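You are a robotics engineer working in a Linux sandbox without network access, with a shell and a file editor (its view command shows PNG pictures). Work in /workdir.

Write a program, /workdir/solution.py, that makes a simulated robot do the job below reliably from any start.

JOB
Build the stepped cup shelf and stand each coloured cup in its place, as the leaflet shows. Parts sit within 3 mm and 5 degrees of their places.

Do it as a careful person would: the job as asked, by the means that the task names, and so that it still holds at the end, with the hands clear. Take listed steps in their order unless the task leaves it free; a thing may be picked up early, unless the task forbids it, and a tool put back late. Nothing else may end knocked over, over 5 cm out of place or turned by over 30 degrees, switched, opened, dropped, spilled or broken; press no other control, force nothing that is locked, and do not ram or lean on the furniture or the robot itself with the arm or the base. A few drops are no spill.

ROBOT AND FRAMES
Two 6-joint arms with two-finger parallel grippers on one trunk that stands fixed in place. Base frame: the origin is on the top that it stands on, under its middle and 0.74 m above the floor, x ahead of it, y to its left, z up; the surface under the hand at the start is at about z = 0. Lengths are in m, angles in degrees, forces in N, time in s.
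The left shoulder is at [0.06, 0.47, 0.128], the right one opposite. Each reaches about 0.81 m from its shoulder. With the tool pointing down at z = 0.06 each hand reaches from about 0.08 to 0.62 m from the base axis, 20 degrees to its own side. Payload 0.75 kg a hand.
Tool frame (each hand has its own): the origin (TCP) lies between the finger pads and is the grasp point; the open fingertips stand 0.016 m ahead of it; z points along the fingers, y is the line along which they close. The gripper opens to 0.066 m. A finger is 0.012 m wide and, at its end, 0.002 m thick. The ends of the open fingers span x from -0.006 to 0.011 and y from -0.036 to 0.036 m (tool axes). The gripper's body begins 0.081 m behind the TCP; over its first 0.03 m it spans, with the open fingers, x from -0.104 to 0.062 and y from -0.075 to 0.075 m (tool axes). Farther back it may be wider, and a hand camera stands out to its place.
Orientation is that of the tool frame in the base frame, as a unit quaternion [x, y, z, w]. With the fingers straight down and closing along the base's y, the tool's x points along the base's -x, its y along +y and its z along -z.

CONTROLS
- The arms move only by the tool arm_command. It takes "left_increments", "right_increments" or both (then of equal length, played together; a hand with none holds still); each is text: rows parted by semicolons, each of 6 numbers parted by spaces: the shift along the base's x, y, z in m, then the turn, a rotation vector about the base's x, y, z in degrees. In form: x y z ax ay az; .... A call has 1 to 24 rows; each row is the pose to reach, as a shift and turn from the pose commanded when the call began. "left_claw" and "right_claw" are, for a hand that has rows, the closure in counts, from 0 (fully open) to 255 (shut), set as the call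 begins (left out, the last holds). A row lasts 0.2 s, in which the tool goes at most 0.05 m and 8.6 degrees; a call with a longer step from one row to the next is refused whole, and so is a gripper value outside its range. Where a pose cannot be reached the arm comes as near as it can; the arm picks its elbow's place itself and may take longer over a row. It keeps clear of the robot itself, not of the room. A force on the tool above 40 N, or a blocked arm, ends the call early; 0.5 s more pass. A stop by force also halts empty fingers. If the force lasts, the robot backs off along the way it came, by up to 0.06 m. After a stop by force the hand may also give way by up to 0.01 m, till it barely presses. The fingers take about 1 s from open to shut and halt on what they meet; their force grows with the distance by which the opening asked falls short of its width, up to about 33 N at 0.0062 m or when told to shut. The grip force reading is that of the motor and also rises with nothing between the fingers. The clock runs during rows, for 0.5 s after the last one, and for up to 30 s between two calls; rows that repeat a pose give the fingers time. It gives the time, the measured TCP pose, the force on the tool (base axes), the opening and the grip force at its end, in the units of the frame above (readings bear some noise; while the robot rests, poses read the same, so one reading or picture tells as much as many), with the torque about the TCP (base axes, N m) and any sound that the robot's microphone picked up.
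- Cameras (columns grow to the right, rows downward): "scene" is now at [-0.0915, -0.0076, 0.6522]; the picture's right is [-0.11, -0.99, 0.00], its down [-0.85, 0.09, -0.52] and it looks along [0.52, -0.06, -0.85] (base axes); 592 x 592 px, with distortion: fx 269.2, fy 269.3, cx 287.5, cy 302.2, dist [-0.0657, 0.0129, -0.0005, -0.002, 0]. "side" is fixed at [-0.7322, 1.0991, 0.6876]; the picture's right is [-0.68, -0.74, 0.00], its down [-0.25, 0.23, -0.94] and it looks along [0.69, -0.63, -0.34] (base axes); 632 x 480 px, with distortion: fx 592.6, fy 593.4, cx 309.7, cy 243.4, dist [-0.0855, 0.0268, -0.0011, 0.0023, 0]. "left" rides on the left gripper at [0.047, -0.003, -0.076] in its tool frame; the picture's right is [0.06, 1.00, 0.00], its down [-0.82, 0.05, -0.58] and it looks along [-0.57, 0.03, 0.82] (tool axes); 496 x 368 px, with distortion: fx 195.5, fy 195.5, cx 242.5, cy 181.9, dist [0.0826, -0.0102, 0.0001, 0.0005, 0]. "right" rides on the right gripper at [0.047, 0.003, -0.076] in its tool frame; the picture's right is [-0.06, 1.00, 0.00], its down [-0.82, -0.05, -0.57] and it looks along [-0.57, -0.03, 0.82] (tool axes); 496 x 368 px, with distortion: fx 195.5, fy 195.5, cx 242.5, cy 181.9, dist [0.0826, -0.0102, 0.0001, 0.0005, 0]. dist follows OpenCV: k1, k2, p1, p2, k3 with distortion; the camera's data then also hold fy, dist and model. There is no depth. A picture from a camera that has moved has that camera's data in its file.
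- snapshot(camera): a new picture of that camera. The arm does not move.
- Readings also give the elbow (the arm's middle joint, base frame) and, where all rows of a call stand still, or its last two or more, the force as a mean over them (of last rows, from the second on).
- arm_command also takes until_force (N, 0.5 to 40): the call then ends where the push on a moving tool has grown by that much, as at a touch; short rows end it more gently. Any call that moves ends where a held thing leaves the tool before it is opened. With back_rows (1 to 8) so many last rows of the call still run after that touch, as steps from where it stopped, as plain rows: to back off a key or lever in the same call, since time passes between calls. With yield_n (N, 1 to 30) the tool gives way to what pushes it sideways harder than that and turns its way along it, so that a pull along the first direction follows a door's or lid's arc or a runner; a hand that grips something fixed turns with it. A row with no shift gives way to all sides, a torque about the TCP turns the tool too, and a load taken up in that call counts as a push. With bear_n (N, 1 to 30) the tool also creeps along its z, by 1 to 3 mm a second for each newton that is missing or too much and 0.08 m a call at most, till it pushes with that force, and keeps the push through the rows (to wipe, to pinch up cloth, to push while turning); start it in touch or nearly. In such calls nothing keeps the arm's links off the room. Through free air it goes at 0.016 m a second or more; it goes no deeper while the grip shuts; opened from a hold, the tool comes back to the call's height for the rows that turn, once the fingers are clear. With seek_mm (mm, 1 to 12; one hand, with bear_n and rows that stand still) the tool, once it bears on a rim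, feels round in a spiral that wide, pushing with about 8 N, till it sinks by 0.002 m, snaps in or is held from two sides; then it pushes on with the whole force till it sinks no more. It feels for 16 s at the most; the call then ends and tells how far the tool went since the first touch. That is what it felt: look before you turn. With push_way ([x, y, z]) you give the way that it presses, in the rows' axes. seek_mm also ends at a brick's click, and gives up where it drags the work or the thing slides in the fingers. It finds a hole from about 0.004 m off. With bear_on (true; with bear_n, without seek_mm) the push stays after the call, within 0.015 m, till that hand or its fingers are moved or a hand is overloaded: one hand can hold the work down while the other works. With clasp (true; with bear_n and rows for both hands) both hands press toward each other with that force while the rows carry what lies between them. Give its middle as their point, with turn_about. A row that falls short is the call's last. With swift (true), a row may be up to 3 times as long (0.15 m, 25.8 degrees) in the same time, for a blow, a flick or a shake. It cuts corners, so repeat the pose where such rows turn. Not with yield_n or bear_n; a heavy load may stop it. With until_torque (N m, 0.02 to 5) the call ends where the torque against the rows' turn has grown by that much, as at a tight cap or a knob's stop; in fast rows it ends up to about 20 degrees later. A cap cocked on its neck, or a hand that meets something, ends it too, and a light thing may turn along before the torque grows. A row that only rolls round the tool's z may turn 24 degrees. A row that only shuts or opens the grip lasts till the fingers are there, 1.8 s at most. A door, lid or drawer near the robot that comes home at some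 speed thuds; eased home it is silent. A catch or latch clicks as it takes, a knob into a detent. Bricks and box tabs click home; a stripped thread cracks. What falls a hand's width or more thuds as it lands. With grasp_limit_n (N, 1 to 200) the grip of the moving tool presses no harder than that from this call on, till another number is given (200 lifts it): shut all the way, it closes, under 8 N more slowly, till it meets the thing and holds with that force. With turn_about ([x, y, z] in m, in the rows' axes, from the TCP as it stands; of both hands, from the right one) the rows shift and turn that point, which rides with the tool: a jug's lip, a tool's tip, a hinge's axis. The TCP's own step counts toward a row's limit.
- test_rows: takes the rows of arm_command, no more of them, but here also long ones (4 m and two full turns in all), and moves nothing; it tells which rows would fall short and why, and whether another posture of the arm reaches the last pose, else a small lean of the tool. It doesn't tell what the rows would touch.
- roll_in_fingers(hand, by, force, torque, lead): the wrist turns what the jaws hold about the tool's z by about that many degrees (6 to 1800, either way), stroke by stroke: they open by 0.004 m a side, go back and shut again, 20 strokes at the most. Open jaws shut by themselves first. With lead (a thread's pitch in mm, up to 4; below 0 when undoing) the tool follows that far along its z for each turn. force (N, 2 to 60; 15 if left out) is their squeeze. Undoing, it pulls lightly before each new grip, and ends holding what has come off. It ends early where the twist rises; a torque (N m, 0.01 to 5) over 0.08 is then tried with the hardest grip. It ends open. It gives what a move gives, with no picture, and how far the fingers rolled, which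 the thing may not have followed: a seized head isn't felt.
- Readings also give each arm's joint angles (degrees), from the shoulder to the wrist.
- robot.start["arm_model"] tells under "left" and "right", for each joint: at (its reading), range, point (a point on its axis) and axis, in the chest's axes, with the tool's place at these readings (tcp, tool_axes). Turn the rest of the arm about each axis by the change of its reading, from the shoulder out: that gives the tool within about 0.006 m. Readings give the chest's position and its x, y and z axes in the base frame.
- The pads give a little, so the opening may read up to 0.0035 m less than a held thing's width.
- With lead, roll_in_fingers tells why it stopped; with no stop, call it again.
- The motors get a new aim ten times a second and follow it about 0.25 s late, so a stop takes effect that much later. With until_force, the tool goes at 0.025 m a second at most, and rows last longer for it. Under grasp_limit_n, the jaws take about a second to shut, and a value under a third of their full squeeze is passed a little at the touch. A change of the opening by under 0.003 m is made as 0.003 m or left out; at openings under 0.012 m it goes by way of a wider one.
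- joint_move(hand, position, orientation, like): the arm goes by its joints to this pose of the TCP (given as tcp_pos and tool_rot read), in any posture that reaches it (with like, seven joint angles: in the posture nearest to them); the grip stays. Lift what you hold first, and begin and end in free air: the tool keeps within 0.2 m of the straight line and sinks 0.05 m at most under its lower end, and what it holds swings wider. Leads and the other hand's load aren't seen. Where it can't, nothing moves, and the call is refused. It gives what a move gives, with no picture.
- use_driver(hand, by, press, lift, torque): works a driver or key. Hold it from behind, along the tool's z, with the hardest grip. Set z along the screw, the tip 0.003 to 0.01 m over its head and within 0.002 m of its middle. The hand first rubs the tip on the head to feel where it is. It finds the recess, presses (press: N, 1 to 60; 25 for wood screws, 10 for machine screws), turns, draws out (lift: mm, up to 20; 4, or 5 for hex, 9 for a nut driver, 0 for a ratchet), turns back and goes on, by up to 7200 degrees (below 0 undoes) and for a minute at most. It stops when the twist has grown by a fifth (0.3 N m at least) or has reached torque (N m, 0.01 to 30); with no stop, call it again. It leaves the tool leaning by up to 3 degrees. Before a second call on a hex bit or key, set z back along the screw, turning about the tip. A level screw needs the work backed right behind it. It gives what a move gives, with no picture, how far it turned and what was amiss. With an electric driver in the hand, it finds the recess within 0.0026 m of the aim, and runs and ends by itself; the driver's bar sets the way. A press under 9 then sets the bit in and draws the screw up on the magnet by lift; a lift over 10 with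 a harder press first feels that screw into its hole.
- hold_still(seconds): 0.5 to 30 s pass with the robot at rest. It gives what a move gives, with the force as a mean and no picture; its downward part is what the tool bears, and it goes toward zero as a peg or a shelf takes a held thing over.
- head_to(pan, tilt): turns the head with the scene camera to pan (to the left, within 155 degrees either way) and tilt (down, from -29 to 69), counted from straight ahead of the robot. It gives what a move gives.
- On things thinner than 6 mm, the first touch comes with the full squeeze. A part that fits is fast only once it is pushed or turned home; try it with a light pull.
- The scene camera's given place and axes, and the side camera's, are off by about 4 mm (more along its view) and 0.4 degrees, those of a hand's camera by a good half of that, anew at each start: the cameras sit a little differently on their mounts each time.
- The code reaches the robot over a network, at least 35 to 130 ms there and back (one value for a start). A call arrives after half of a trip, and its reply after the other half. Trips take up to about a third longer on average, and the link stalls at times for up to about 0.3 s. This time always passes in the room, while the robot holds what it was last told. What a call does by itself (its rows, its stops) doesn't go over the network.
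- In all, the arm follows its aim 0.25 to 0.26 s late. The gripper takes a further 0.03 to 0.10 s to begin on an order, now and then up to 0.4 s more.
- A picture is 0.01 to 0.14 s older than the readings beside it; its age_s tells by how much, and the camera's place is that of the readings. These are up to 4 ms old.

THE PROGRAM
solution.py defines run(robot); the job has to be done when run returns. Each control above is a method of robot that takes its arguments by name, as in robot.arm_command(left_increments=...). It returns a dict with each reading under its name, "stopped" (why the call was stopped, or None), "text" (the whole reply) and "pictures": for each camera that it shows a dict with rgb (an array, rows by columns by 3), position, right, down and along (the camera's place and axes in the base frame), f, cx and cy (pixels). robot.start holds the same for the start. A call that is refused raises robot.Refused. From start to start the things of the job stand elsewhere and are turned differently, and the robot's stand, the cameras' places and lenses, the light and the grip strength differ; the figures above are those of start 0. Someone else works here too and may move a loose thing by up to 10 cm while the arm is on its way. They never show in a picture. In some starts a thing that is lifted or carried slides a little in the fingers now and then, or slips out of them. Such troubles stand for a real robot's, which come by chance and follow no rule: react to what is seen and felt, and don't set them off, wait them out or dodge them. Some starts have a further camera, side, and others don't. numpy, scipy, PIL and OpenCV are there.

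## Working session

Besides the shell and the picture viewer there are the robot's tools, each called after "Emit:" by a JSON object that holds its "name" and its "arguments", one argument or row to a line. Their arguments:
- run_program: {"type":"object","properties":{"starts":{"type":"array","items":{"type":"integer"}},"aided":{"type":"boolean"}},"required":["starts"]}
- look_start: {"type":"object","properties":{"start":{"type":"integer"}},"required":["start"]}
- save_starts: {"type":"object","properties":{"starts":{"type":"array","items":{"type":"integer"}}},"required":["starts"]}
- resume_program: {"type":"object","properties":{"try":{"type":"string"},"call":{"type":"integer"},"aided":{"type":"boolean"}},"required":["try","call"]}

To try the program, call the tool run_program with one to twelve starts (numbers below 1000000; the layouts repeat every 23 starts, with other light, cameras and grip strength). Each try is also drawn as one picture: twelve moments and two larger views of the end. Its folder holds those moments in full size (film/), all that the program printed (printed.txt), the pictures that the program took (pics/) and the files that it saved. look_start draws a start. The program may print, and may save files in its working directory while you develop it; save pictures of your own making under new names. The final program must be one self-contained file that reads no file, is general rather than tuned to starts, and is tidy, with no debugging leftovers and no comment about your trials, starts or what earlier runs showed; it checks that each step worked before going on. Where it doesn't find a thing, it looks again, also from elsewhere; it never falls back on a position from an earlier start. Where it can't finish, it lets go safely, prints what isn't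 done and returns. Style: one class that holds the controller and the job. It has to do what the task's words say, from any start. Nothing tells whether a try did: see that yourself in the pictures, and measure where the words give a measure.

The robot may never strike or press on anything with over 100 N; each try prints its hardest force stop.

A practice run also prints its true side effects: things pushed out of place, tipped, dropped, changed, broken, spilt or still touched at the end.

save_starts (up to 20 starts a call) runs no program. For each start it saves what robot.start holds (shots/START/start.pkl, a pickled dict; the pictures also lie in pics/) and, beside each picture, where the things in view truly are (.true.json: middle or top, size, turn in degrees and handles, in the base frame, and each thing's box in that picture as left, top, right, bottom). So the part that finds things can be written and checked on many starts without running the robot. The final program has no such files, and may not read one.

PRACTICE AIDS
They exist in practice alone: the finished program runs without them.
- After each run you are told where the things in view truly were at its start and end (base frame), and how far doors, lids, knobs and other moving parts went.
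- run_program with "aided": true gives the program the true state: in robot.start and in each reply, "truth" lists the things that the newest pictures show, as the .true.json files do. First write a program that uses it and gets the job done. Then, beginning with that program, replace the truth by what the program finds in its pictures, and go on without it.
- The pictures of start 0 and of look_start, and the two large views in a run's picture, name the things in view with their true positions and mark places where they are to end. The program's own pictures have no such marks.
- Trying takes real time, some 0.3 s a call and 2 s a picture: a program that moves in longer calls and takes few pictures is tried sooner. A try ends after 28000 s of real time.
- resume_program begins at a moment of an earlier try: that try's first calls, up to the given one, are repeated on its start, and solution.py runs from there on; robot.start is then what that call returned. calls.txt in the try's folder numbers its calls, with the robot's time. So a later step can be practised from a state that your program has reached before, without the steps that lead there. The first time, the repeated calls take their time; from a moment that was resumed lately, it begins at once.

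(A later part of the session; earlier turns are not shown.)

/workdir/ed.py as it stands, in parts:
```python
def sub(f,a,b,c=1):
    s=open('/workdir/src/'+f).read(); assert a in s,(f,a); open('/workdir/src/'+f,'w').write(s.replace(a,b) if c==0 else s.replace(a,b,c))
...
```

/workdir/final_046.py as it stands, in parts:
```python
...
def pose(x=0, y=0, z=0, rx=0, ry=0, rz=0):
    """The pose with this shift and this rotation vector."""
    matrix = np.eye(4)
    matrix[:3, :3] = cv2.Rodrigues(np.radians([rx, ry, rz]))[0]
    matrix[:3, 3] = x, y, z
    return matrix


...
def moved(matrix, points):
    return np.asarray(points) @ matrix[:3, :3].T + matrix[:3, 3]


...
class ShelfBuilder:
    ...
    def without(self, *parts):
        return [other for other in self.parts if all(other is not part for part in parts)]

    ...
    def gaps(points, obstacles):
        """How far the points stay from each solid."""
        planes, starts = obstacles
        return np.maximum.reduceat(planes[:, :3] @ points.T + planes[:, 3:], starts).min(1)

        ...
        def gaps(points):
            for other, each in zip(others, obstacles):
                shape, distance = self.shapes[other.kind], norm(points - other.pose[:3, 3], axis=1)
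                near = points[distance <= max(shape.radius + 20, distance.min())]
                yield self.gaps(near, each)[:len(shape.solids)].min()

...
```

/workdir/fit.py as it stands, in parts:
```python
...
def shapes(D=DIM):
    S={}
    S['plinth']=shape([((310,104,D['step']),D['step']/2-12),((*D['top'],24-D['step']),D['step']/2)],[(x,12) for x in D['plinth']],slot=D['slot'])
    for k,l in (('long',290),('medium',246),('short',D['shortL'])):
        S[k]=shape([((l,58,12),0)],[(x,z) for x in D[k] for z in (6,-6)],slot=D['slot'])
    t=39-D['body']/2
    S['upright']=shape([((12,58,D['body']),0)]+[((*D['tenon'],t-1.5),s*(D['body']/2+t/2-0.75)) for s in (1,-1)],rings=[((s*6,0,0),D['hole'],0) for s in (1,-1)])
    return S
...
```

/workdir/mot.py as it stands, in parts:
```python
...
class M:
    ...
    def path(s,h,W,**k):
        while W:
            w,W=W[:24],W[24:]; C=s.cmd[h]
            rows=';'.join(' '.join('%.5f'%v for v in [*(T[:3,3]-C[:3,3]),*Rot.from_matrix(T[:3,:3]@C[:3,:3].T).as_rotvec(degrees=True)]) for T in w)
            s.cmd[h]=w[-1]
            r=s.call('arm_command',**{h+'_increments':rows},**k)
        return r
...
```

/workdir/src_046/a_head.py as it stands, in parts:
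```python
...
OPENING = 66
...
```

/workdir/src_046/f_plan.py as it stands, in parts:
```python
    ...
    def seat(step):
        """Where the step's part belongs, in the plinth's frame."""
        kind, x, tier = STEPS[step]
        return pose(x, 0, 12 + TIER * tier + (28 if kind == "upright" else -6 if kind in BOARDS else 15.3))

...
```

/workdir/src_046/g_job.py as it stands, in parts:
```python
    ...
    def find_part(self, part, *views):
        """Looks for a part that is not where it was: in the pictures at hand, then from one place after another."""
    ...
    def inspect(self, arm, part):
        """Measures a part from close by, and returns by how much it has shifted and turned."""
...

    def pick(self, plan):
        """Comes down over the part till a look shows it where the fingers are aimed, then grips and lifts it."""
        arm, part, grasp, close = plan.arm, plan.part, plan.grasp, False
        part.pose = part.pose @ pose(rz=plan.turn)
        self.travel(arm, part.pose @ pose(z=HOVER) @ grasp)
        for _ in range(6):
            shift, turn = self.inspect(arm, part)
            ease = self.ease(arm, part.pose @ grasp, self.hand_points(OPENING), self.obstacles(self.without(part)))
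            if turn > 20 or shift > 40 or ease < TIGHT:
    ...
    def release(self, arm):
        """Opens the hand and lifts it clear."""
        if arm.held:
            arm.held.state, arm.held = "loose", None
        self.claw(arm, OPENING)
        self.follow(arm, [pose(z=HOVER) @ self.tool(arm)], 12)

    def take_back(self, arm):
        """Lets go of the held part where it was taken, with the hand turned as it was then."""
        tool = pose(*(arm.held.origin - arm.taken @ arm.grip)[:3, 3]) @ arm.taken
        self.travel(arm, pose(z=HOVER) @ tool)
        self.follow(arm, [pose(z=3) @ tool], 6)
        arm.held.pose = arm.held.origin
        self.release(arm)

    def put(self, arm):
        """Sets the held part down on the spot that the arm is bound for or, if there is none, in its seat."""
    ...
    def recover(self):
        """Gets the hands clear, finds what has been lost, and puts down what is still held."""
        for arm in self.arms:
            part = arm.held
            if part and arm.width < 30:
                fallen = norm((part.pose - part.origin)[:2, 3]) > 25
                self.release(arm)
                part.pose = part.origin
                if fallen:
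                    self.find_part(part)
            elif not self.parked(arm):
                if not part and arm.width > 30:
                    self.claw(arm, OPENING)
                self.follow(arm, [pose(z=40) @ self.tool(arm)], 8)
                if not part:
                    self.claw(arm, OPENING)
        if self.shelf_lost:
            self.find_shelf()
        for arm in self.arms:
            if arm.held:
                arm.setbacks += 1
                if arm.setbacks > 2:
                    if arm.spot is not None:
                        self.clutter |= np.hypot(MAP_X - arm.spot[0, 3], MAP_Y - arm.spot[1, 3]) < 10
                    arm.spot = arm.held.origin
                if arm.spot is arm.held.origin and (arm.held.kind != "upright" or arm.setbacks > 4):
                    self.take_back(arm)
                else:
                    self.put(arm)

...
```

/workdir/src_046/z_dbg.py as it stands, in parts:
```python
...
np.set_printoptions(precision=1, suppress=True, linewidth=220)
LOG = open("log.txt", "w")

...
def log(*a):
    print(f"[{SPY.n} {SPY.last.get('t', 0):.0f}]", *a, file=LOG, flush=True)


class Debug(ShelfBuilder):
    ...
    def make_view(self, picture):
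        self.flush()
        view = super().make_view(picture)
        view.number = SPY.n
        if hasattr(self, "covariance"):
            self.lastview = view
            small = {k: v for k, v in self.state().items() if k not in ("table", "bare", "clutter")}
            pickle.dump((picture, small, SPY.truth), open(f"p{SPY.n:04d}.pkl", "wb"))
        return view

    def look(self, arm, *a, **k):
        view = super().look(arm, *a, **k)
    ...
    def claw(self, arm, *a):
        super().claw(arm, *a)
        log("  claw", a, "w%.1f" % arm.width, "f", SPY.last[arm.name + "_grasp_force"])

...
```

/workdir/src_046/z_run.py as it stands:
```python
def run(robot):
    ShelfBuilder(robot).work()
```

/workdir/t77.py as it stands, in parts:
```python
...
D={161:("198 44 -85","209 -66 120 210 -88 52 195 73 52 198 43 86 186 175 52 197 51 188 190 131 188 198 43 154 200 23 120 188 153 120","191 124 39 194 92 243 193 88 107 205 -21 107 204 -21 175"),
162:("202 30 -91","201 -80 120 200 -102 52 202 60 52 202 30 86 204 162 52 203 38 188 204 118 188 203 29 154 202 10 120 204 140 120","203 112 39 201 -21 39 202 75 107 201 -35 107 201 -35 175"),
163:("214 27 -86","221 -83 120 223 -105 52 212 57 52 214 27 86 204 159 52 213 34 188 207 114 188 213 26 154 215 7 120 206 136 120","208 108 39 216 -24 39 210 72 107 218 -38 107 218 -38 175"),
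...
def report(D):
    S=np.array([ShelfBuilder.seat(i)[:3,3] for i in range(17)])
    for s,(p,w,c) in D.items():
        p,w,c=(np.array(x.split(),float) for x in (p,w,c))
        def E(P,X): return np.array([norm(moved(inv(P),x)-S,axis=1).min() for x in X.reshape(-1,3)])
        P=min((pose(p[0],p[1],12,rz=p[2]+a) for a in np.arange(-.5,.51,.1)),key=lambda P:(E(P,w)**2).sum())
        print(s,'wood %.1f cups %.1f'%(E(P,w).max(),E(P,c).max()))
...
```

```bash
cd /workdir && sed -n 796,816p runs/047_start256/calls.txt | cut -c1-150; P=runs/047_start256/pics; python3 mm.py v/m.png 3 1 $P/795* $P/804*png $P/805*png $P/816*png $P/847*png $P/851*png $P/856*png $P/858*png $P/861*png 2>&1 | tail -1; cat mm.py; sed -n 120,190p src/z_dbg.py
```

```text
796 1060.2 s arm_command
797 1061.7 s arm_command
798 1063.9 s arm_command
799 1070.2 s arm_command
800 1075.5 s arm_command
801 1081.0 s arm_command
802 1082.2 s arm_command
803 1083.5 s arm_command
804 1083.5 s snapshot
805 1083.8 s snapshot
806 1085.3 s arm_command
807 1087.4 s arm_command
808 1089.1 s arm_command
809 1091.3 s arm_command
810 1092.3 s head_to
811 1097.7 s arm_command
812 1103.1 s arm_command
813 1104.8 s arm_command
814 1105.6 s joint_move
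815 1107.6 s arm_command
816 1107.6 s snapshot
FileNotFoundError: [Errno 2] No such file or directory: 'runs/047_start256/pics/795*'
import sys
from PIL import Image, ImageDraw
o,cols,s=sys.argv[1],int(sys.argv[2]),float(sys.argv[3]); F=sys.argv[4:]
I=[Image.open(f).convert('RGB') for f in F]; I=[i.resize((int(i.width*s),int(i.height*s)),Image.BICUBIC) for i in I]
w=max(i.width for i in I);h=max(i.height for i in I)
M=Image.new('RGB',(w*cols,h*((len(I)+cols-1)//cols)))
for k,i in enumerate(I):
    ImageDraw.Draw(i).text((4,4),F[k].split('/')[-1],fill=(255,255,0)); M.paste(i,((k%cols)*w,(k//cols)*h))
M.save(o)
        r = self.lastview.fits[-1] if getattr(self.lastview, "fits", None) else None
        if arm.spot is None: log("SITS", part.kind, part.state == "built", None if not r or not r.count else np.r_[(inv(self.plinth.pose @ self.seat(part.step)) @ r.places[0])[:3, 3], np.degrees(r.places[0][:2, 2])])

    def head_sees_shelf(self):
        r = super().head_sees_shelf(); f = self.lastview.fits[-1]
        log("HEAD", r, "m%.2f n%.0f" % (f.match, f.count), getattr(f, "state", None))
        return r

    def inspect(self, arm, part):
        r = super().inspect(arm, part)
        log("  inspect", part.kind, np.array(r))
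        return r

    def locate(self, view, group, *a):
        r = list(super().locate(view, group, *a))
        log("  locate", group[0].kind, *("%.2f %s" % (m.merit, m.places[0][:3, 3]) for m in r))
        return r

    def recover(self):
        log("RECOVER")
        try:
            super().recover()
        except RuntimeError as e:
            log("TROUBLE in recover", e)
            print(f"[{SPY.n}] recover", str(e)[:70])
            raise

    def persist(self, attempt, *arguments, **k):
        def logged(*a):
            self.flush()
            if attempt.__name__ == "build_in" and any(part.step == a[0] for part in self.those("built")): return True
            log("=====", attempt.__name__, *[getattr(x, "name", x) for x in a], "cpu %.0f" % time.process_time())
            pickle.dump((self.state(), attempt.__name__, a), open(f"s{SPY.n:04d}.pkl", "wb"))
            try:
                return attempt(*a)
            except Exception as e:
                log("TROUBLE", e)
                if not isinstance(e, RuntimeError): log(traceback.format_exc()); print("BUG", repr(e))
                print(f"[{SPY.n}]", attempt.__name__[:5], *[getattr(x, "name", x) for x in a], str(e).replace("the ", "").replace("arm did not get there: stopped in", "")[:70])
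                raise
        return super().persist(logged, *arguments, **k)


def check(T, b):
    P = [t for t in T if "plinth" in t["name"]]
    if not P: return
    P = pose(*np.multiply(P[0]["centre"], 1000), rz=P[0]["yaw"])
    if P[:2, 0] @ b.plinth.pose[:2, 0] < 0: P = P @ pose(rz=180)
    seats = np.array([b.seat(i)[:3, 3] for i in range(len(STEPS))])
    def errs(P): return [(t, min((moved(inv(P), np.multiply(t["centre"], 1000)) - s for s in seats), key=norm)) for t in T if "plinth" not in t["name"]]
    P = min((P @ pose(rz=a) for a in np.arange(-.5, .51, .1)), key=lambda P: sum(min(norm(e), 3) ** 2 for t, e in errs(P) if "cup" not in t["name"]))
    log("CHECK", *(f"{t['name'].split()[1][:3]}{e}t{t['tilt']}" for t, e in errs(P)))
    print("worst cup %.1f wood %.1f" % tuple(max([0] + [norm(e) for t, e in errs(P) if ("cup" in t["name"]) == c]) for c in (True, False)), "tilt", max(t["tilt"] for t in T), "built", len(b.those("built")) - 1)


def run(robot):
    global SPY
    SPY = Spy(robot, 0)
    b = Debug(SPY)
    try:
        b.work()
    except Exception:
        log(traceback.format_exc()); print("FAILED", traceback.format_exc()[-150:])
    if SPY.truth is not None:
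        SPY.snapshot(camera="scene")
        check(SPY.truth, b)
    b.flush()
    log("FINAL", b.plinth.pose[:3, 3], heading(b.plinth.pose))
    log("END cpu %.0f" % time.process_time())
    print("calls", SPY.n, "t", SPY.last.get("t"))
    pickle.dump(SPY.calls, open("calls.pkl", "wb"))
```

```bash
cd /workdir && P=runs/047_start256/pics; ls $P | grep png | awk -F_ '$1>=780 && $1<=862' | tr '\n' ' '; F=$(ls $P/*.png | awk -F/ '{split($NF,a,"_"); n=a[1]+0; if (n==795||n==792||n==804||n==805||n==816||n==851||n==856||n==858||n==861) print}'); python3 mm.py v/m.png 3 1 $F
```

```text
780_left.png 783_left.png 791_left.png 793_left.png 800_left.png 803_left.png 810_left.png 819_left.png 821_left.png 829_left.png 835_right.png 841_right.png 844_right.png 853_right.png 854_scene.png Traceback (most recent call last):
  File "/workdir/mm.py", line 5, in <module>
    w=max(i.width for i in I);h=max(i.height for i in I)
ValueError: max() iterable argument is empty
```

View /workdir/v/m.png

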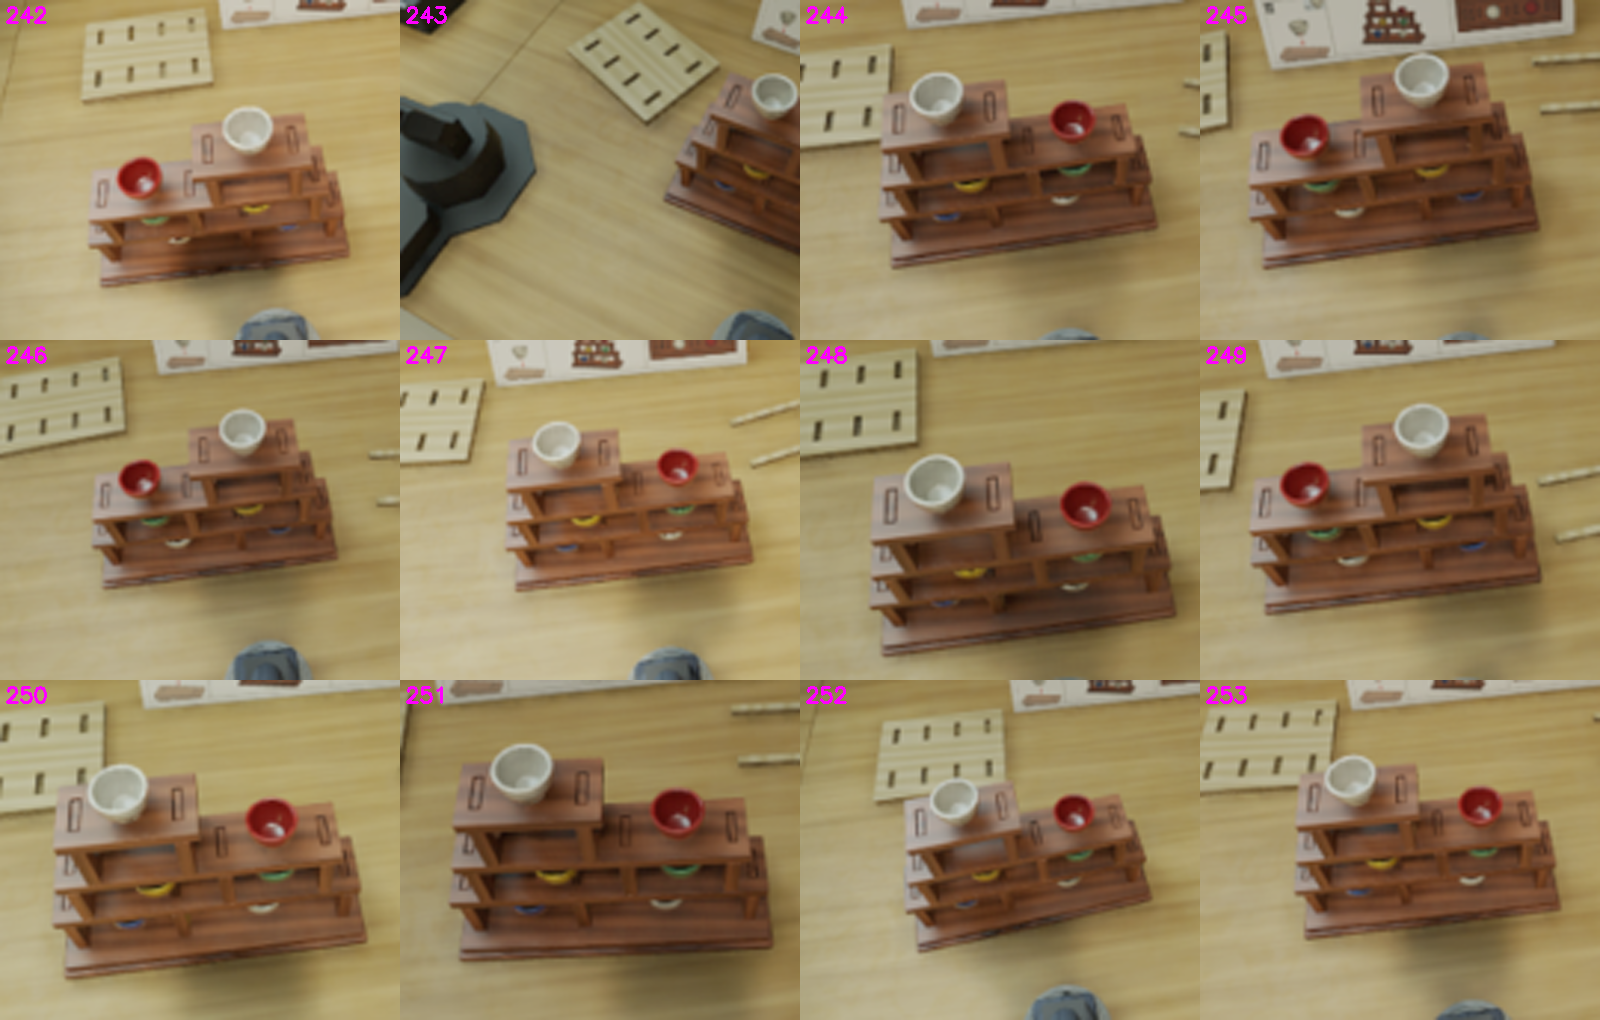

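```bash
cd /workdir && cat > t96.py <<'E'
import sys,glob,os,subprocess
d=glob.glob(f'runs/*start{sys.argv[1]}')[-1] if not sys.argv[1].startswith('runs') else sys.argv[1]
C=[int(l.split()[0]) for l in open(d+'/calls.txt') if 'snapshot' in l]
P=sorted((f for f in glob.glob(d+'/pics/*.png') if not os.path.basename(f).startswith('000')),key=lambda f:int(os.path.basename(f).split('_')[0]))
print(len(C),len(P))
M=dict(zip(C,P))
F=[M[int(n)] for n in sys.argv[4:]]
print([os.path.basename(f) for f in F])
subprocess.run(['python3','mm.py','v/m.png',sys.argv[2],sys.argv[3],*F])
E
python3 t96.py 256 3 0.9 795 804 805 816 847 851 856 858 861
```

```text
210 210
['844_right.png', '853_right.png', '854_scene.png', '865_scene.png', '897_right.png', '901_left.png', '906_left.png', '908_left.png', '911_left.png']
```

View /workdir/v/m.png

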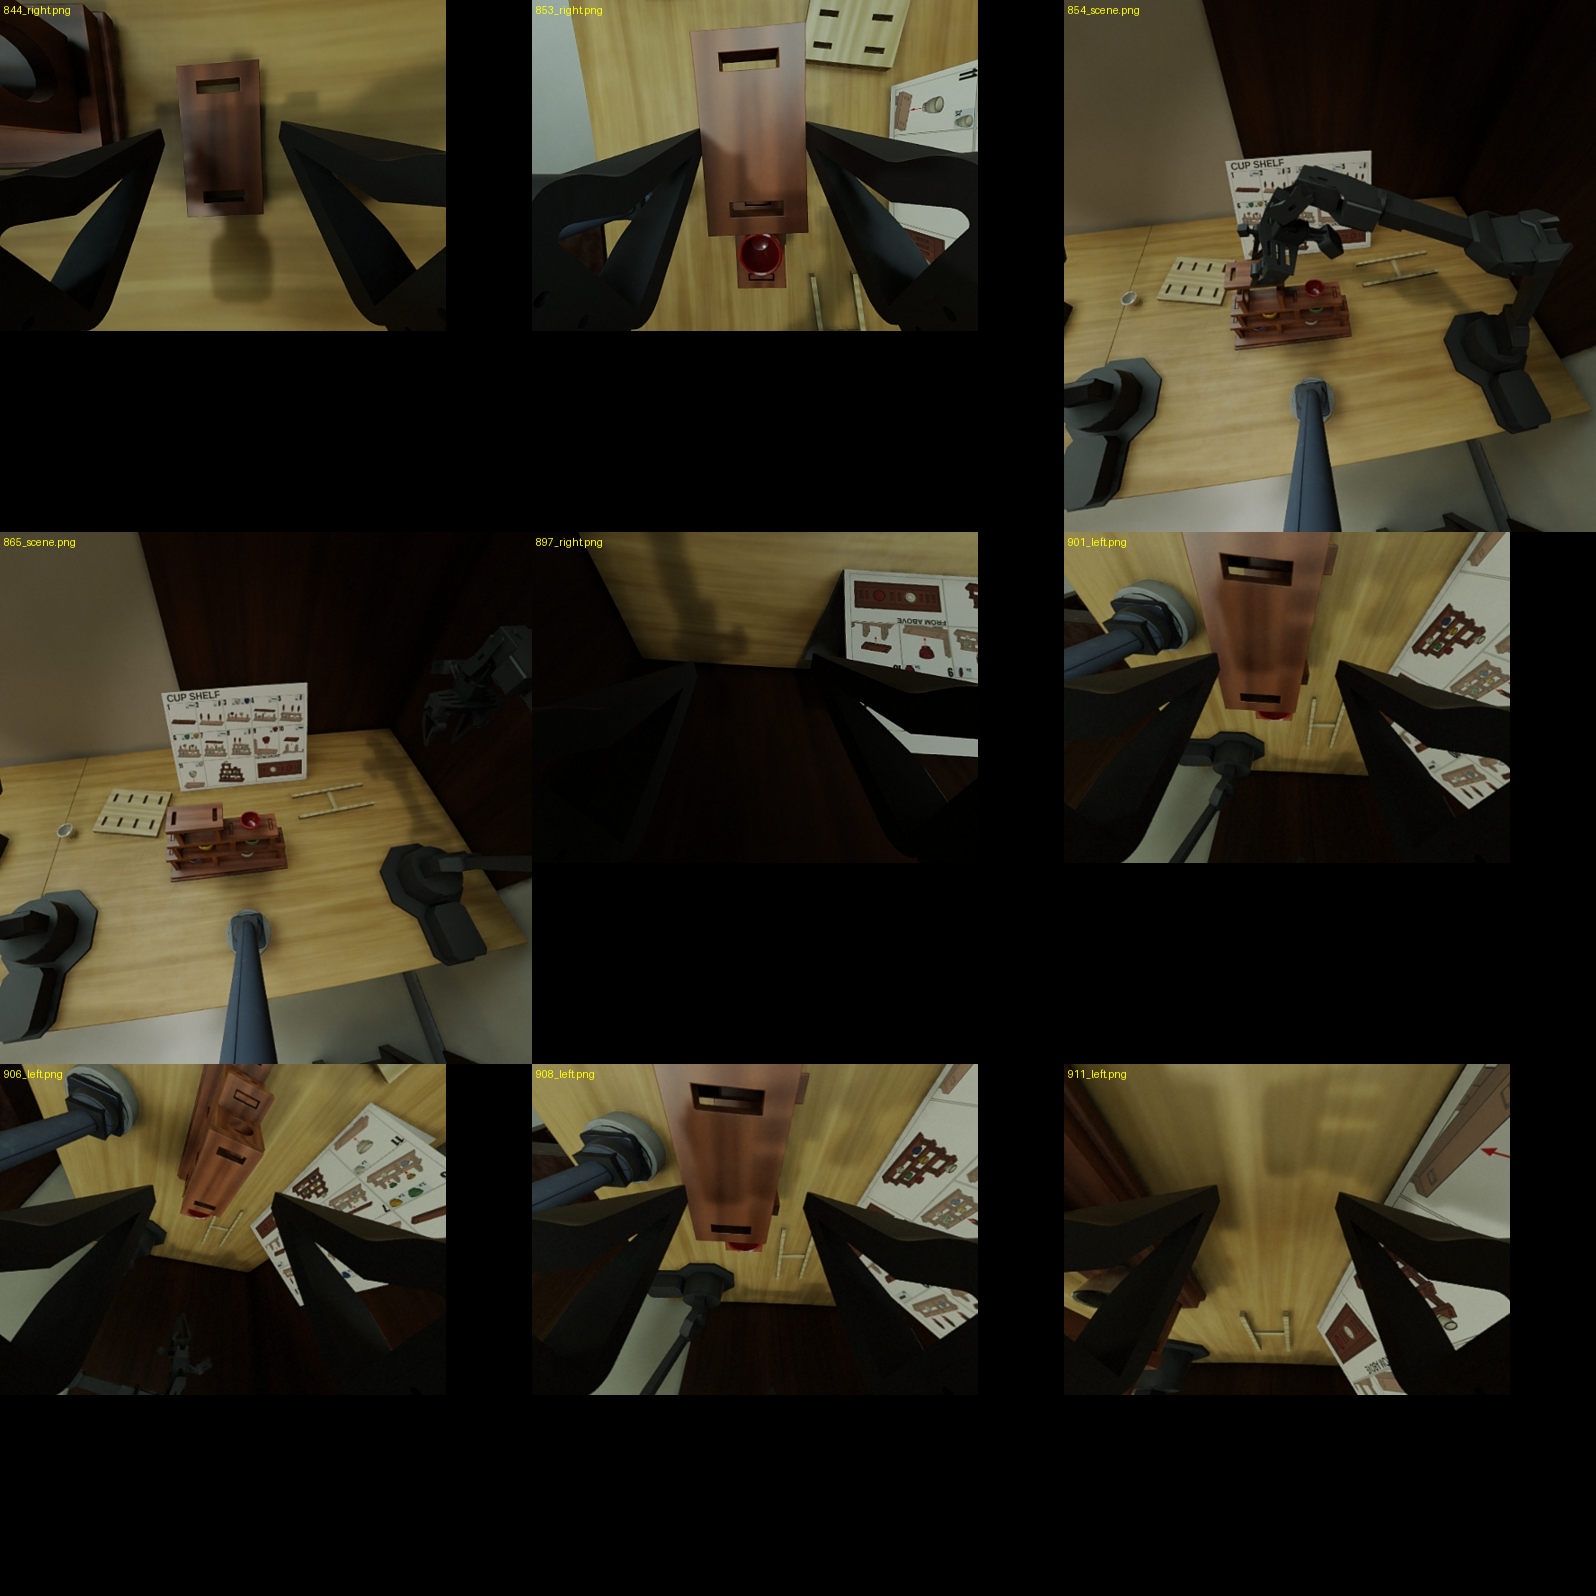

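```bash
cd /workdir && ls runs | wc -l; for f in runs/0[2-4]*/log.txt; do grep -E "STOP arm_command" $f | head -3 | sed "s|^|$(dirname $f | cut -d/ -f2) |" | cut -c1-170; done | grep -v -i "force" | tail -50; echo; grep -c joint_move runs/0{35,36,37,42,46,47}*/calls.txt 2>/dev/null | grep -v ":0"
```

```text
258
026_start46 [404 853] STOP arm_command stopped in row 8 (left hand): the held thing left the tool; the commanded pose is now the measured one None
026_start56 [140 382] STOP arm_command stopped in row 4 (right hand): the held thing left the tool; the commanded pose is now the measured one None
026_start57 [506 1112] STOP arm_command stopped in row 8 (right hand): the held thing left the tool; the commanded pose is now the measured one None
027_start60 [250 485] STOP arm_command stopped in row 6 (right hand): the held thing left the tool; the commanded pose is now the measured one None
027_start61 [495 1045] STOP arm_command stopped in row 6 (left hand): the held thing left the tool; the commanded pose is now the measured one None
029_start107 [545 1121] STOP arm_command stopped in row 6 (right hand): the held thing left the tool; the commanded pose is now the measured one None
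030_start124 [442 832] STOP arm_command stopped in row 6 (right hand): the held thing left the tool; the commanded pose is now the measured one None
041_start212 [702 988] STOP arm_command stopped in row 13 (left hand): the held thing left the tool; the commanded pose is now the measured one None
045_start235 [736 970] STOP arm_command stopped in row 5 (right hand): the held thing left the tool; the commanded pose is now the measured one None

runs/035_start181/calls.txt:1
runs/042_start235/calls.txt:1
runs/047_start256/calls.txt:1
runs/047_start257/calls.txt:1
runs/047_start260/calls.txt:1
```

```bash
cd /workdir && cat > t95.py <<'E'
from t77 import *
D={254:("202 30 -91","199 -80 120 199 -102 52 202 60 52 202 30 86 205 162 52 202 38 188 204 118 188 202 30 154 201 10 120 204 140 120","203 112 39 201 -21 39 203 75 107 200 -34 107 200 -35 175"),
255:("202 27 -91","201 -84 120 200 -106 52 203 57 52 202 26 86 205 158 52 203 34 188 205 114 188 203 26 154 202 6 120 204 136 120","204 108 39 202 -25 39 203 71 107 202 -38 107 202 -38 175"),
257:("198 27 -91","198 7 120 197 -105 52 199 57 52 199 27 86 200 159 52 199 34 188 200 114 188 199 26 154 197 -83 120 200 137 120","199 109 39 198 -24 39 199 72 107 197 -39 107 198 -37 175"),
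258:("162 46 90","162 -64 120 162 178 52 162 16 52 162 46 86 162 -86 52 163 38 188 163 -42 188 162 46 154 162 156 120 162 66 120","162 -35 39 163 -2 243 162 1 107 162 110 107 162 111 175"),
259:("154 30 -89","155 10 120 157 -102 52 154 60 52 155 30 86 152 162 52 155 38 188 153 118 188 155 30 154 157 -80 120 153 140 120","152 111 39 154 78 243 154 75 107 157 -35 107 157 -34 175"),
260:("201 30 -91","200 -81 120 200 -102 52 202 60 52 201 29 86 203 161 52 201 37 188 202 117 188 201 29 154 201 9 120 203 139 120","202 111 39 202 78 243 201 74 107 201 -35 107 200 -35 175"),
261:("155 30 -91","157 118 188 157 140 120 156 60 52 155 30 86 158 162 52 155 38 188 152 -80 120 155 30 154 154 10 120 152 -102 52","157 110 39 155 78 243 156 76 107 154 -34 107 153 -35 175"),
262:("209 30 -88","214 -80 120 205 139 120 208 60 52 210 30 86 205 162 52 209 37 188 206 117 188 210 29 154 210 10 120 214 -102 52","206 111 39 210 -21 39 208 74 107 212 -36 107 212 -35 175"),
263:("207 27 -88","212 -84 120 203 136 120 206 57 52 208 27 86 202 159 52 208 34 188 204 114 188 208 26 154 209 6 120 212 -105 52","205 108 39 209 -24 39 206 71 107 211 -39 107 210 -39 175"),
264:("175 53 90","175 163 120 175 185 52 175 23 52 176 53 86 176 -79 52 176 45 188 176 -35 188 176 53 154 176 73 120 176 -57 120","175 -28 39 175 6 243 176 6 107 176 117 107 175 118 175"),
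265:("176 46 89","176 -65 120 178 178 52 176 16 52 177 46 86 175 -86 52 178 37 188 178 156 120 178 45 154 177 66 120 177 -43 188","175 -35 39 177 -2 243 177 1 107 177 110 107 178 110 175")}
report(D)
E
python3 t95.py | tr '\n' ';'
```

```text
(no output)
```

```bash
cd /workdir && for r in 026_start46 026_start56 026_start57 027_start60 027_start61 029_start107 030_start124 041_start212 045_start235; do echo "== $r"; n=$(grep -n "held thing left" runs/$r/log.txt | head -1 | cut -d: -f1); head -$n runs/$r/log.txt | grep -E "PICK|PUT|claw|travel|follow|STOP" | tail -4 | cut -c1-90; tail -n +$n runs/$r/log.txt | grep -E "PICK|SITS|TROUBLE" | head -3 | cut -c1-90; done; for r in 047_start257 047_start260 035_start181; do echo $r; n=$(grep -n joint_move runs/$r/calls.txt | cut -d: -f1); sed -n "$((n-16)),$((n+6))p" runs/$r/calls.txt | awk '{printf "%s:%s:%s ", $1,$2,substr($4,1,4)}'; echo; done
```

```text
== 026_start46
[399 845]   travel left [511.2 281.  109.1] room 20
[402 848]   follow 1 miss [2.  0.8] F [ 0.1 -0.2  1.7]
[403 850]   claw (0, 200) w56.9 f 30.9
[404 853] STOP arm_command stopped in row 8 (left hand): the held thing left the tool; the
[404 853] TROUBLE the left arm has stopped short: stopped in row 8 (left hand): the held t
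[406 857] PICK upright left lean 0 cost 0.13 [511.5 283.   41.8]
[435 914] SITS upright True [ 0.1  0.   0.5 -0.2 -0.2]
== 026_start56
[135 370]   claw (0,) w13.6 f 27.9
[137 378]   follow 12 miss [ 9.4 -0.4] F [ 0.7 -9.5 -0.8]
[139 380]   claw (17,) w17.6 f 27.9
[140 382] STOP arm_command stopped in row 4 (right hand): the held thing left the tool; th
[140 382] TROUBLE in recover the right arm has stopped short: stopped in row 4 (right hand
[140 382] TROUBLE the right arm has stopped short: stopped in row 4 (right hand): the held
[148 404] PICK short right lean 10 cost 0.13 [ 365.9 -388.4   10.3]
== 026_start57
[500 1104]   travel right [ 223.7 -279.6   71.4] room 31
[504 1109]   follow 1 miss [ 1. -2.] F [-2.7  0.   7.9]
[505 1110]   claw (0, 200) w57.0 f 33.5
[506 1112] STOP arm_command stopped in row 8 (right hand): the held thing left the tool; t
[506 1112] TROUBLE the right arm has stopped short: stopped in row 8 (right hand): the hel
[514 1133] PICK short right lean 20 cost 0.19 [ 222.6 -283.2    6. ]
[538 1181] SITS short True [ 0.2  0.7 -0.2  0.2  0.3]
== 027_start60
[243 470]   travel right [ 305.3 -226.8   78.9] room 32
[248 481]   follow 1 miss [ 0.9 -1.8] F [0.9 1.2 1.8]
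[249 482]   claw (0, 200) w57.4 f 32.7
[250 485] STOP arm_command stopped in row 6 (right hand): the held thing left the tool; th
[250 485] TROUBLE the right arm has stopped short: stopped in row 6 (right hand): the held
[258 508] PICK long right lean 0 cost 0.13 [ 305.8 -224.1   17.2]
[286 565] SITS long True [ 0.2  0.2  0.6 -0.2  0.1]
== 027_start61
[489 1031]   travel left [335.9  43.1  70.3] room 19
[493 1042]   follow 1 miss [2.  0.5] F [ 0.5 -0.8  3.1]
[494 1043]   claw (0, 200) w57.5 f 32.5
[495 1045] STOP arm_command stopped in row 6 (left hand): the held thing left the tool; th
[495 1045] TROUBLE the left arm has stopped short: stopped in row 6 (left hand): the held 
[505 1075] PICK medium left lean -10 cost 0.30 [334.9  41.6   5.6]
[532 1138] SITS medium True [-0.4 -0.3  0.7  0.1  0.4]
== 029_start107
[539 1109]   travel right [ 354.6 -345.3   79.6]
[543 1117]   follow 1 miss [ 1.6 -1.3] F [ 0.9 -0.2  2.6]
[544 1119]   claw (0, 200) w57.6 f 32.5
[545 1121] STOP arm_command stopped in row 6 (right hand): the held thing left the tool; t
[545 1121] TROUBLE the right arm has stopped short: stopped in row 6 (right hand): the hel
[547 1124] PICK medium right lean -10 cost 0.16 [ 354.7 -345.7   16.8]
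[574 1198] PICK medium left lean 10 cost 0.22 [338.5  39.5   6.2]
== 030_start124
[435 816]   travel right [ 424.9 -540.8   73.1]
[440 829]   follow 1 miss [ 1.6 -0.2] F [0.  0.  1.8]
[441 830]   claw (0, 200) w57.8 f 32.8
[442 832] STOP arm_command stopped in row 6 (right hand): the held thing left the tool; th
[442 832] TROUBLE the right arm has stopped short: stopped in row 6 (right hand): the held
[450 854] PICK medium right lean -30 cost 0.31 [ 420.  -534.4   15.7]
[479 922] SITS medium True [-0.4 -0.8 -0.2  0.1  0.1]
== 041_start212
[700 982]   claw (0, 200) w57.5 f 32.7
[701 984]   follow 1 miss [ 1.8 -3. ] F [-0.2 -0.3 -5.9]
[701 984] PUT medium 
[702 988] STOP arm_command stopped in row 13 (left hand): the held thing left the tool; th
[702 988] TROUBLE the left arm has stopped short: stopped in row 13 (left hand): the held 
[713 1016] PICK medium left lean 20 cost 0.29 [317.9  23.1   5.2]
[741 1073] SITS medium True [-0.   0.2 -0.3 -0.2 -0.1]
== 045_start235
[730 960]   travel right [ 360.4 -300.4   79.6]
[734 966]   follow 1 miss [ 1.4 -1.6] F [ 0.7 -0.5  2.7]
[735 968]   claw (0, 200) w57.0 f 33.1
[736 970] STOP arm_command stopped in row 5 (right hand): the held thing left the tool; th
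[736 970] TROUBLE the right arm has stopped short: stopped in row 5 (right hand): the held
[744 989] PICK short right lean 20 cost 0.19 [ 359.  -300.7   17.7]
[773 1041] SITS short True [ 0.1 -0.2  0.8 -0.1  0.7]
047_start257
416:860.4:test 417:864.8:arm_ 418:864.9:snap 419:870.6:arm_ 420:875.2:arm_ 421:875.3:snap 422:880.4:arm_ 423:881.8:arm_ 424:881.9:snap 425:886.7:arm_ 426:888.2:arm_ 427:890.3:arm_ 428:891.9:arm_ 429:894.1:arm_ 430:899.7:arm_ 431:903.3:arm_ 432:904.1:join 433:909.8:arm_ 434:915.2:arm_ 435:916.4:arm_ 436:916.5:snap 437:922.3:arm_ 438:926.3:arm_ 
047_start260
166:405.0:arm_ 167:406.5:arm_ 168:408.7:arm_ 169:409.0:test 170:409.1:test 171:409.3:test 172:409.3:test 173:409.4:test 174:409.6:test 175:410.1:test 176:410.2:test 177:410.4:test 178:410.4:test 179:410.5:test 180:417.3:arm_ 181:419.8:arm_ 182:420.6:join 183:422.6:arm_ 184:428.4:arm_ 185:433.1:arm_ 186:433.2:snap 187:435.0:arm_ 188:435.1:snap 
035_start181
528:1092.8:snap 529:1098.5:arm_ 530:1103.9:arm_ 531:1105.5:arm_ 532:1105.5:snap 533:1108.0:arm_ 534:1109.3:arm_ 535:1109.4:snap 536:1112.3:arm_ 537:1113.8:arm_ 538:1116.0:arm_ 539:1118.3:arm_ 540:1119.9:arm_ 541:1122.1:arm_ 542:1127.5:arm_ 543:1128.7:arm_ 544:1129.4:join 545:1135.3:arm_ 546:1140.7:arm_ 547:1142.1:arm_ 548:1142.2:snap 549:1148.1:arm_ 550:1153.1:arm_ 
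```

```bash
cd /workdir
cat > e1.py <<'E'
from ed import *
sub('g_job.py','''                fallen = norm((part.pose - part.origin)[:2, 3]) > 25
                self.release(arm)
                part.pose = part.origin
                if fallen:
                    self.find_part(part)
''','''                self.release(arm)
                self.trace_fall(arm, part)
''')
sub('g_job.py','''    def pick(self, plan):''','''    def trace_fall(self, arm, part):
        """Finds a part that has slipped out: back where it was taken, or on whatever lies under the hand."""
        if norm((part.pose - part.origin)[:2, 3]) < 25:
            part.pose = part.origin
            return
        obstacles, points = self.obstacles(self.without(part)), moved(part.pose, self.shapes[part.kind].points)
        fall = 0
        while min(self.gaps(points - (0, 0, fall), obstacles).min(), points[:, 2].min() - fall) > 1:
            fall += 2
        part.pose = pose(z=-fall) @ part.pose
        self.inspect(arm, part)

    def pick(self, plan):''')
E
python3 e1.py; cat dev.py | head -30; cat ed.py
```

```text
import glob,pickle,sys,time,os
src=''.join(open(f).read() for f in sorted(glob.glob('/workdir/src/[a-y]_*.py')))
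if open('/workdir/core.py').read()!=src: open(f'/workdir/core{os.getpid()}','w').write(src); os.replace(f'/workdir/core{os.getpid()}','/workdir/core.py')
from core import *
np.set_printoptions(precision=2,suppress=True,linewidth=200)
from tr import truth
def survey(s):
    run=glob.glob(f'runs/01[12]_start{s}')[0]; st,log=pickle.load(open(run+'/log.pkl','rb'))
    return st,[r for n,k,r,c in log if n=='snapshot']
def read(r,h):
    T=pose(*np.array(r[h+'_tcp_pos'])*1000); T[:3,:3]=Rotation.from_quat(r[h+'_tool_rot']).as_matrix(); return T
def draw(v,f,s=2,gamma=0.7):
    im=cv2.resize((255*(v.image/255.)**gamma).astype(np.uint8),None,fx=s,fy=s,interpolation=cv2.INTER_CUBIC)
    for e in ([] if f is None else [x.edge for x in f] if isinstance(f,list) else [f.edge]):
      for p,g in zip(e.pixels,e.votes/e.weight):
        cv2.circle(im,tuple(((p+0.5)*s*4-2).round().astype(int)),4,(0,255,0) if g>0.25 else (0,120,255),-1,cv2.LINE_AA,2)
    return im[:,:,::-1].copy()
def sheet(I,cols,f):
    I=I+[0*I[0]]*(-len(I)%cols); cv2.imwrite(f,np.vstack([np.hstack(I[i:i+cols]) for i in range(0,len(I),cols)]))
def sub(f,a,b,c=1):
    s=open('/workdir/src/'+f).read(); assert a in s,(f,a); open('/workdir/src/'+f,'w').write(s.replace(a,b) if c==0 else s.replace(a,b,c))
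def swap(f,start,end,new):
    s=open('/workdir/src/'+f).read(); i=s.index(start); j=len(s) if end is None else s.index(end,i+1); open('/workdir/src/'+f,'w').write(s[:i]+new+s[j:])
```

```bash
cd /workdir && cat > e1.py <<'E'
from ed import *
sub('z_dbg.py','''        return view

    def travel(''','''        if INJECT and arm.held and arm.spot is None and (arm.held.kind in INJECT or arm.held.step in INJECT) and norm((arm.held.pose - self.plinth.pose @ self.seat(arm.held.step))[:2, 3]) < 10:
            INJECT.remove(arm.held.kind if arm.held.kind in INJECT else arm.held.step)
            log("INJECT", arm.held.kind); print("inject", arm.held.kind)
            self.claw(arm, OPENING); self.claw(arm, 0)
        return view

    def travel(''')
sub('z_dbg.py','LOG = open(','INJECT = ["long", "medium", "short", "red", 16]\nLOG = open(')
E
python3 e1.py; python3 mk.py; pkill -f t93.py; cat /tmp/o0.txt /tmp/o1.txt | wc -l
```

```text
132
```

Emit:
{"name": "run_program", "arguments": {
  "starts": [256,242,247],
  "aided": true
}}

```text
start 256: the program ran to its end; ended at 1457 s after 980 calls; force stops 0; side effects: none; picture: runs/048_start256/film.png
truly, at the start (base frame, m): shelf plinth middle [0.312, 0.018, 0.012], turned -95.0 degrees; shelf upright middle [0.368, 0.395, 0.044], turned -103.0 degrees; shelf upright middle [0.357, 0.346, 0.044], turned -103.0 degrees; shelf upright middle [0.346, 0.297, 0.044], turned -103.0 degrees; glazed cup middle [0.15, -0.037, 0.015], turned 123.0 degrees; glazed cup middle [0.338, 0.5, 0.015], turned 109.0 degrees; long shelf board middle [0.348, -0.312, 0.018], turned 4.0 degrees; shelf upright middle [0.335, 0.249, 0.044], turned -103.0 degrees; shelf upright middle [0.454, 0.375, 0.044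], turned -103.0 degrees; shelf upright middle [0.443, 0.327, 0.044], turned -103.0 degrees; glazed cup middle [0.099, 0.15, 0.015], turned 105.0 degrees; glazed cup middle [0.208, 0.415, 0.015], turned -17.0 degrees; medium shelf board middle [0.317, -0.487, 0.014], turned -127.0 degrees; shelf upright middle [0.432, 0.278, 0.044], turned -103.0 degrees; shelf upright middle [0.421, 0.229, 0.044], turned -103.0 degrees; glazed cup middle [0.06, 0.222, 0.015], turned -154.0 degrees
truly, at the end (base frame, m): shelf plinth middle [0.204, 0.032, 0.012], turned -90.0 degrees; shelf upright middle [0.205, 0.12, 0.188], turned 89.0 degrees; shelf upright middle [0.204, 0.012, 0.12], turned 90.0 degrees; shelf upright middle [0.203, -0.1, 0.052], turned 90.0 degrees; glazed cup middle [0.205, 0.113, 0.039], turned 153.0 degrees; glazed cup middle [0.204, 0.08, 0.243], turned 52.0 degrees; long shelf board middle [0.204, 0.032, 0.086], turned -90.0 degrees; shelf upright middle [0.205, 0.164, 0.052], turned 90.0 degrees; shelf upright middle [0.204, 0.04, 0.188], turned 89.0 degrees; shelf upright middle [0.203, -0.078, 0.12], turned 90.0 degrees; glazed cup middle [0.204, 0.076, 0.107], turned 108.0 degrees; glazed cup middle [0.203, -0.032, 0.107], turned -61.0 degrees; medium shelf board middle [0.204, 0.032, 0.154], turned -90.0 degrees; shelf upright middle [0.205, 0.142, 0.12], turned 90.0 degrees; shelf upright middle [0.204, 0.062, 0.052], turned -90.0 degrees; glazed cup middle [0.204, -0.032, 0.175], turned -49.0 degrees
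inject long
[490] build 5 long part has slipped out
inject medium
[719] build 11 medium part has slipped out
[724] build 11 shelf is not where it was
inject red
[830] build 14 red part has slipped out
inject short
[884] build 15 short part has slipped out
[894] build 15 shelf is not where it was
inject white
[954] build 16 white part has slipped out
The shelf is built, with the cups in their places.
worst cup 1.2 wood 0.3 tilt 0 built 17
calls 980 t 1457.1

start 242: the program ran to its end; ended at 1325 s after 713 calls; force stops 0; side effects: none; picture: runs/048_start242/film.png
truly, at the start (base frame, m): shelf plinth middle [0.187, -0.196, 0.012], turned 87.0 degrees; shelf upright middle [0.432, 0.226, 0.044], turned -88.0 degrees; shelf upright middle [0.434, 0.176, 0.044], turned -88.0 degrees; shelf upright middle [0.436, 0.126, 0.044], turned -88.0 degrees; glazed cup middle [0.382, -0.184, 0.015], turned 115.0 degrees; glazed cup middle [0.311, 0.348, 0.015], turned -97.0 degrees; long shelf board middle [0.335, -0.431, 0.018], turned -3.0 degrees; shelf upright middle [0.438, 0.076, 0.044], turned -88.0 degrees; shelf upright middle [0.52, 0.229, 0.044], turned -88.0 degrees; shelf upright middle [0.522, 0.179, 0.044], turned -88.0 degrees; glazed cup middle [0.159, 0.151, 0.015], turned -4.0 degrees; glazed cup middle [0.344, 0.002, 0.015], turned 158.0 degrees; medium shelf board middle [0.217, -0.615, 0.006], turned -4.0 degrees; shelf upright middle [0.524, 0.129, 0.044], turned -88.0 degrees; shelf upright middle [0.525, 0.079, 0.044], turned -88.0 degrees; glazed cup middle [0.264, 0.194, 0.015], turned 21.0 degrees
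truly, at the end (base frame, m): shelf plinth middle [0.158, 0.046, 0.012], turned 89.0 degrees; shelf upright middle [0.156, -0.065, 0.12], turned 89.0 degrees; shelf upright middle [0.16, 0.178, 0.052], turned 89.0 degrees; shelf upright middle [0.158, 0.016, 0.052], turned 89.0 degrees; glazed cup middle [0.157, -0.035, 0.039], turned 160.0 degrees; glazed cup middle [0.156, -0.003, 0.243], turned -37.0 degrees; long shelf board middle [0.158, 0.046, 0.086], turned 89.0 degrees; shelf upright middle [0.157, -0.086, 0.052], turned -91.0 degrees; shelf upright middle [0.157, 0.037, 0.188], turned -91.0 degrees; shelf upright middle [0.159, 0.155, 0.12], turned -91.0 degrees; glazed cup middle [0.157, 0.0, 0.107], turned -5.0 degrees; glazed cup middle [0.159, 0.11, 0.107], turned 157.0 degrees; medium shelf board middle [0.157, 0.045, 0.154], turned 89.0 degrees; shelf upright middle [0.158, 0.065, 0.12], turned -91.0 degrees; shelf upright middle [0.156, -0.043, 0.188], turned -91.0 degrees; glazed cup middle [0.159, 0.11, 0.175], turned 1.0 degrees
inject long
[301] build 5 long part has slipped out
inject medium
[485] build 11 medium part has slipped out
[493] build 11 shelf is not where it was
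inject red
[580] build 14 red part has slipped out
inject short
[627] build 15 short part has slipped out
[635] build 15 shelf is not where it was
inject white
[682] build 16 white part has slipped out
The shelf is built, with the cups in their places.
worst cup 1.7 wood 1.4 tilt 0 built 17
calls 713 t 1324.8

start 247: the program ran to its end; ended at 1491 s after 728 calls; force stops 0; side effects: none; picture: runs/048_start247/film.png
truly, at the start (base frame, m): shelf plinth middle [0.292, 0.042, 0.012], turned -86.0 degrees; shelf upright middle [0.411, 0.436, 0.044], turned -94.0 degrees; shelf upright middle [0.408, 0.386, 0.044], turned -94.0 degrees; shelf upright middle [0.405, 0.336, 0.044], turned -94.0 degrees; glazed cup middle [0.158, 0.131, 0.015], turned -165.0 degrees; glazed cup middle [0.371, 0.529, 0.015], turned -140.0 degrees; long shelf board middle [0.366, -0.266, 0.018], turned 12.0 degrees; shelf upright middle [0.402, 0.286, 0.044], turned -94.0 degrees; shelf upright middle [0.499, 0.43, 0.044], turned -94.0 degrees; shelf upright middle [0.496, 0.381, 0.044], turned -94.0 degrees; glazed cup middle [0.197, 0.359, 0.015], turned -169.0 degrees; glazed cup middle [0.304, 0.334, 0.015], turned 31.0 degrees; medium shelf board middle [0.349, -0.412, 0.016], turned -139.0 degrees; shelf upright middle [0.493, 0.331, 0.044], turned -94.0 degrees; shelf upright middle [0.489, 0.281, 0.044], turned -94.0 degrees; glazed cup middle [0.222, 0.283, 0.015], turned 31.0 degrees
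truly, at the end (base frame, m): shelf plinth middle [0.203, 0.028, 0.012], turned -90.0 degrees; shelf upright middle [0.204, -0.082, 0.12], turned 90.0 degrees; shelf upright middle [0.203, 0.138, 0.12], turned -90.0 degrees; shelf upright middle [0.203, 0.058, 0.052], turned -90.0 degrees; glazed cup middle [0.203, 0.11, 0.039], turned -120.0 degrees; glazed cup middle [0.204, 0.076, 0.243], turned 151.0 degrees; long shelf board middle [0.203, 0.028, 0.086], turned -90.0 degrees; shelf upright middle [0.203, 0.16, 0.052], turned -90.0 degrees; shelf upright middle [0.203, 0.036, 0.188], turned 90.0 degrees; shelf upright middle [0.203, 0.116, 0.188], turned -90.0 degrees; glazed cup middle [0.203, 0.072, 0.107], turned 165.0 degrees; glazed cup middle [0.203, -0.037, 0.107], turned 34.0 degrees; medium shelf board middle [0.203, 0.028, 0.154], turned -90.0 degrees; shelf upright middle [0.203, 0.008, 0.12], turned -90.0 degrees; shelf upright middle [0.204, -0.104, 0.052], turned -90.0 degrees; glazed cup middle [0.203, -0.036, 0.175], turned -79.0 degrees
inject long
[264] build 5 long part has slipped out
inject medium
[473] build 11 medium part has slipped out
[482] build 11 shelf is not where it was
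inject red
[600] build 14 red part has slipped out
inject short
[647] build 15 short part has slipped out
[656] build 15 shelf is not where it was
inject white
[703] build 16 white part has slipped out
The shelf is built, with the cups in their places.
worst cup 1.2 wood 0.6 tilt 0 built 17
calls 728 t 1490.6
```

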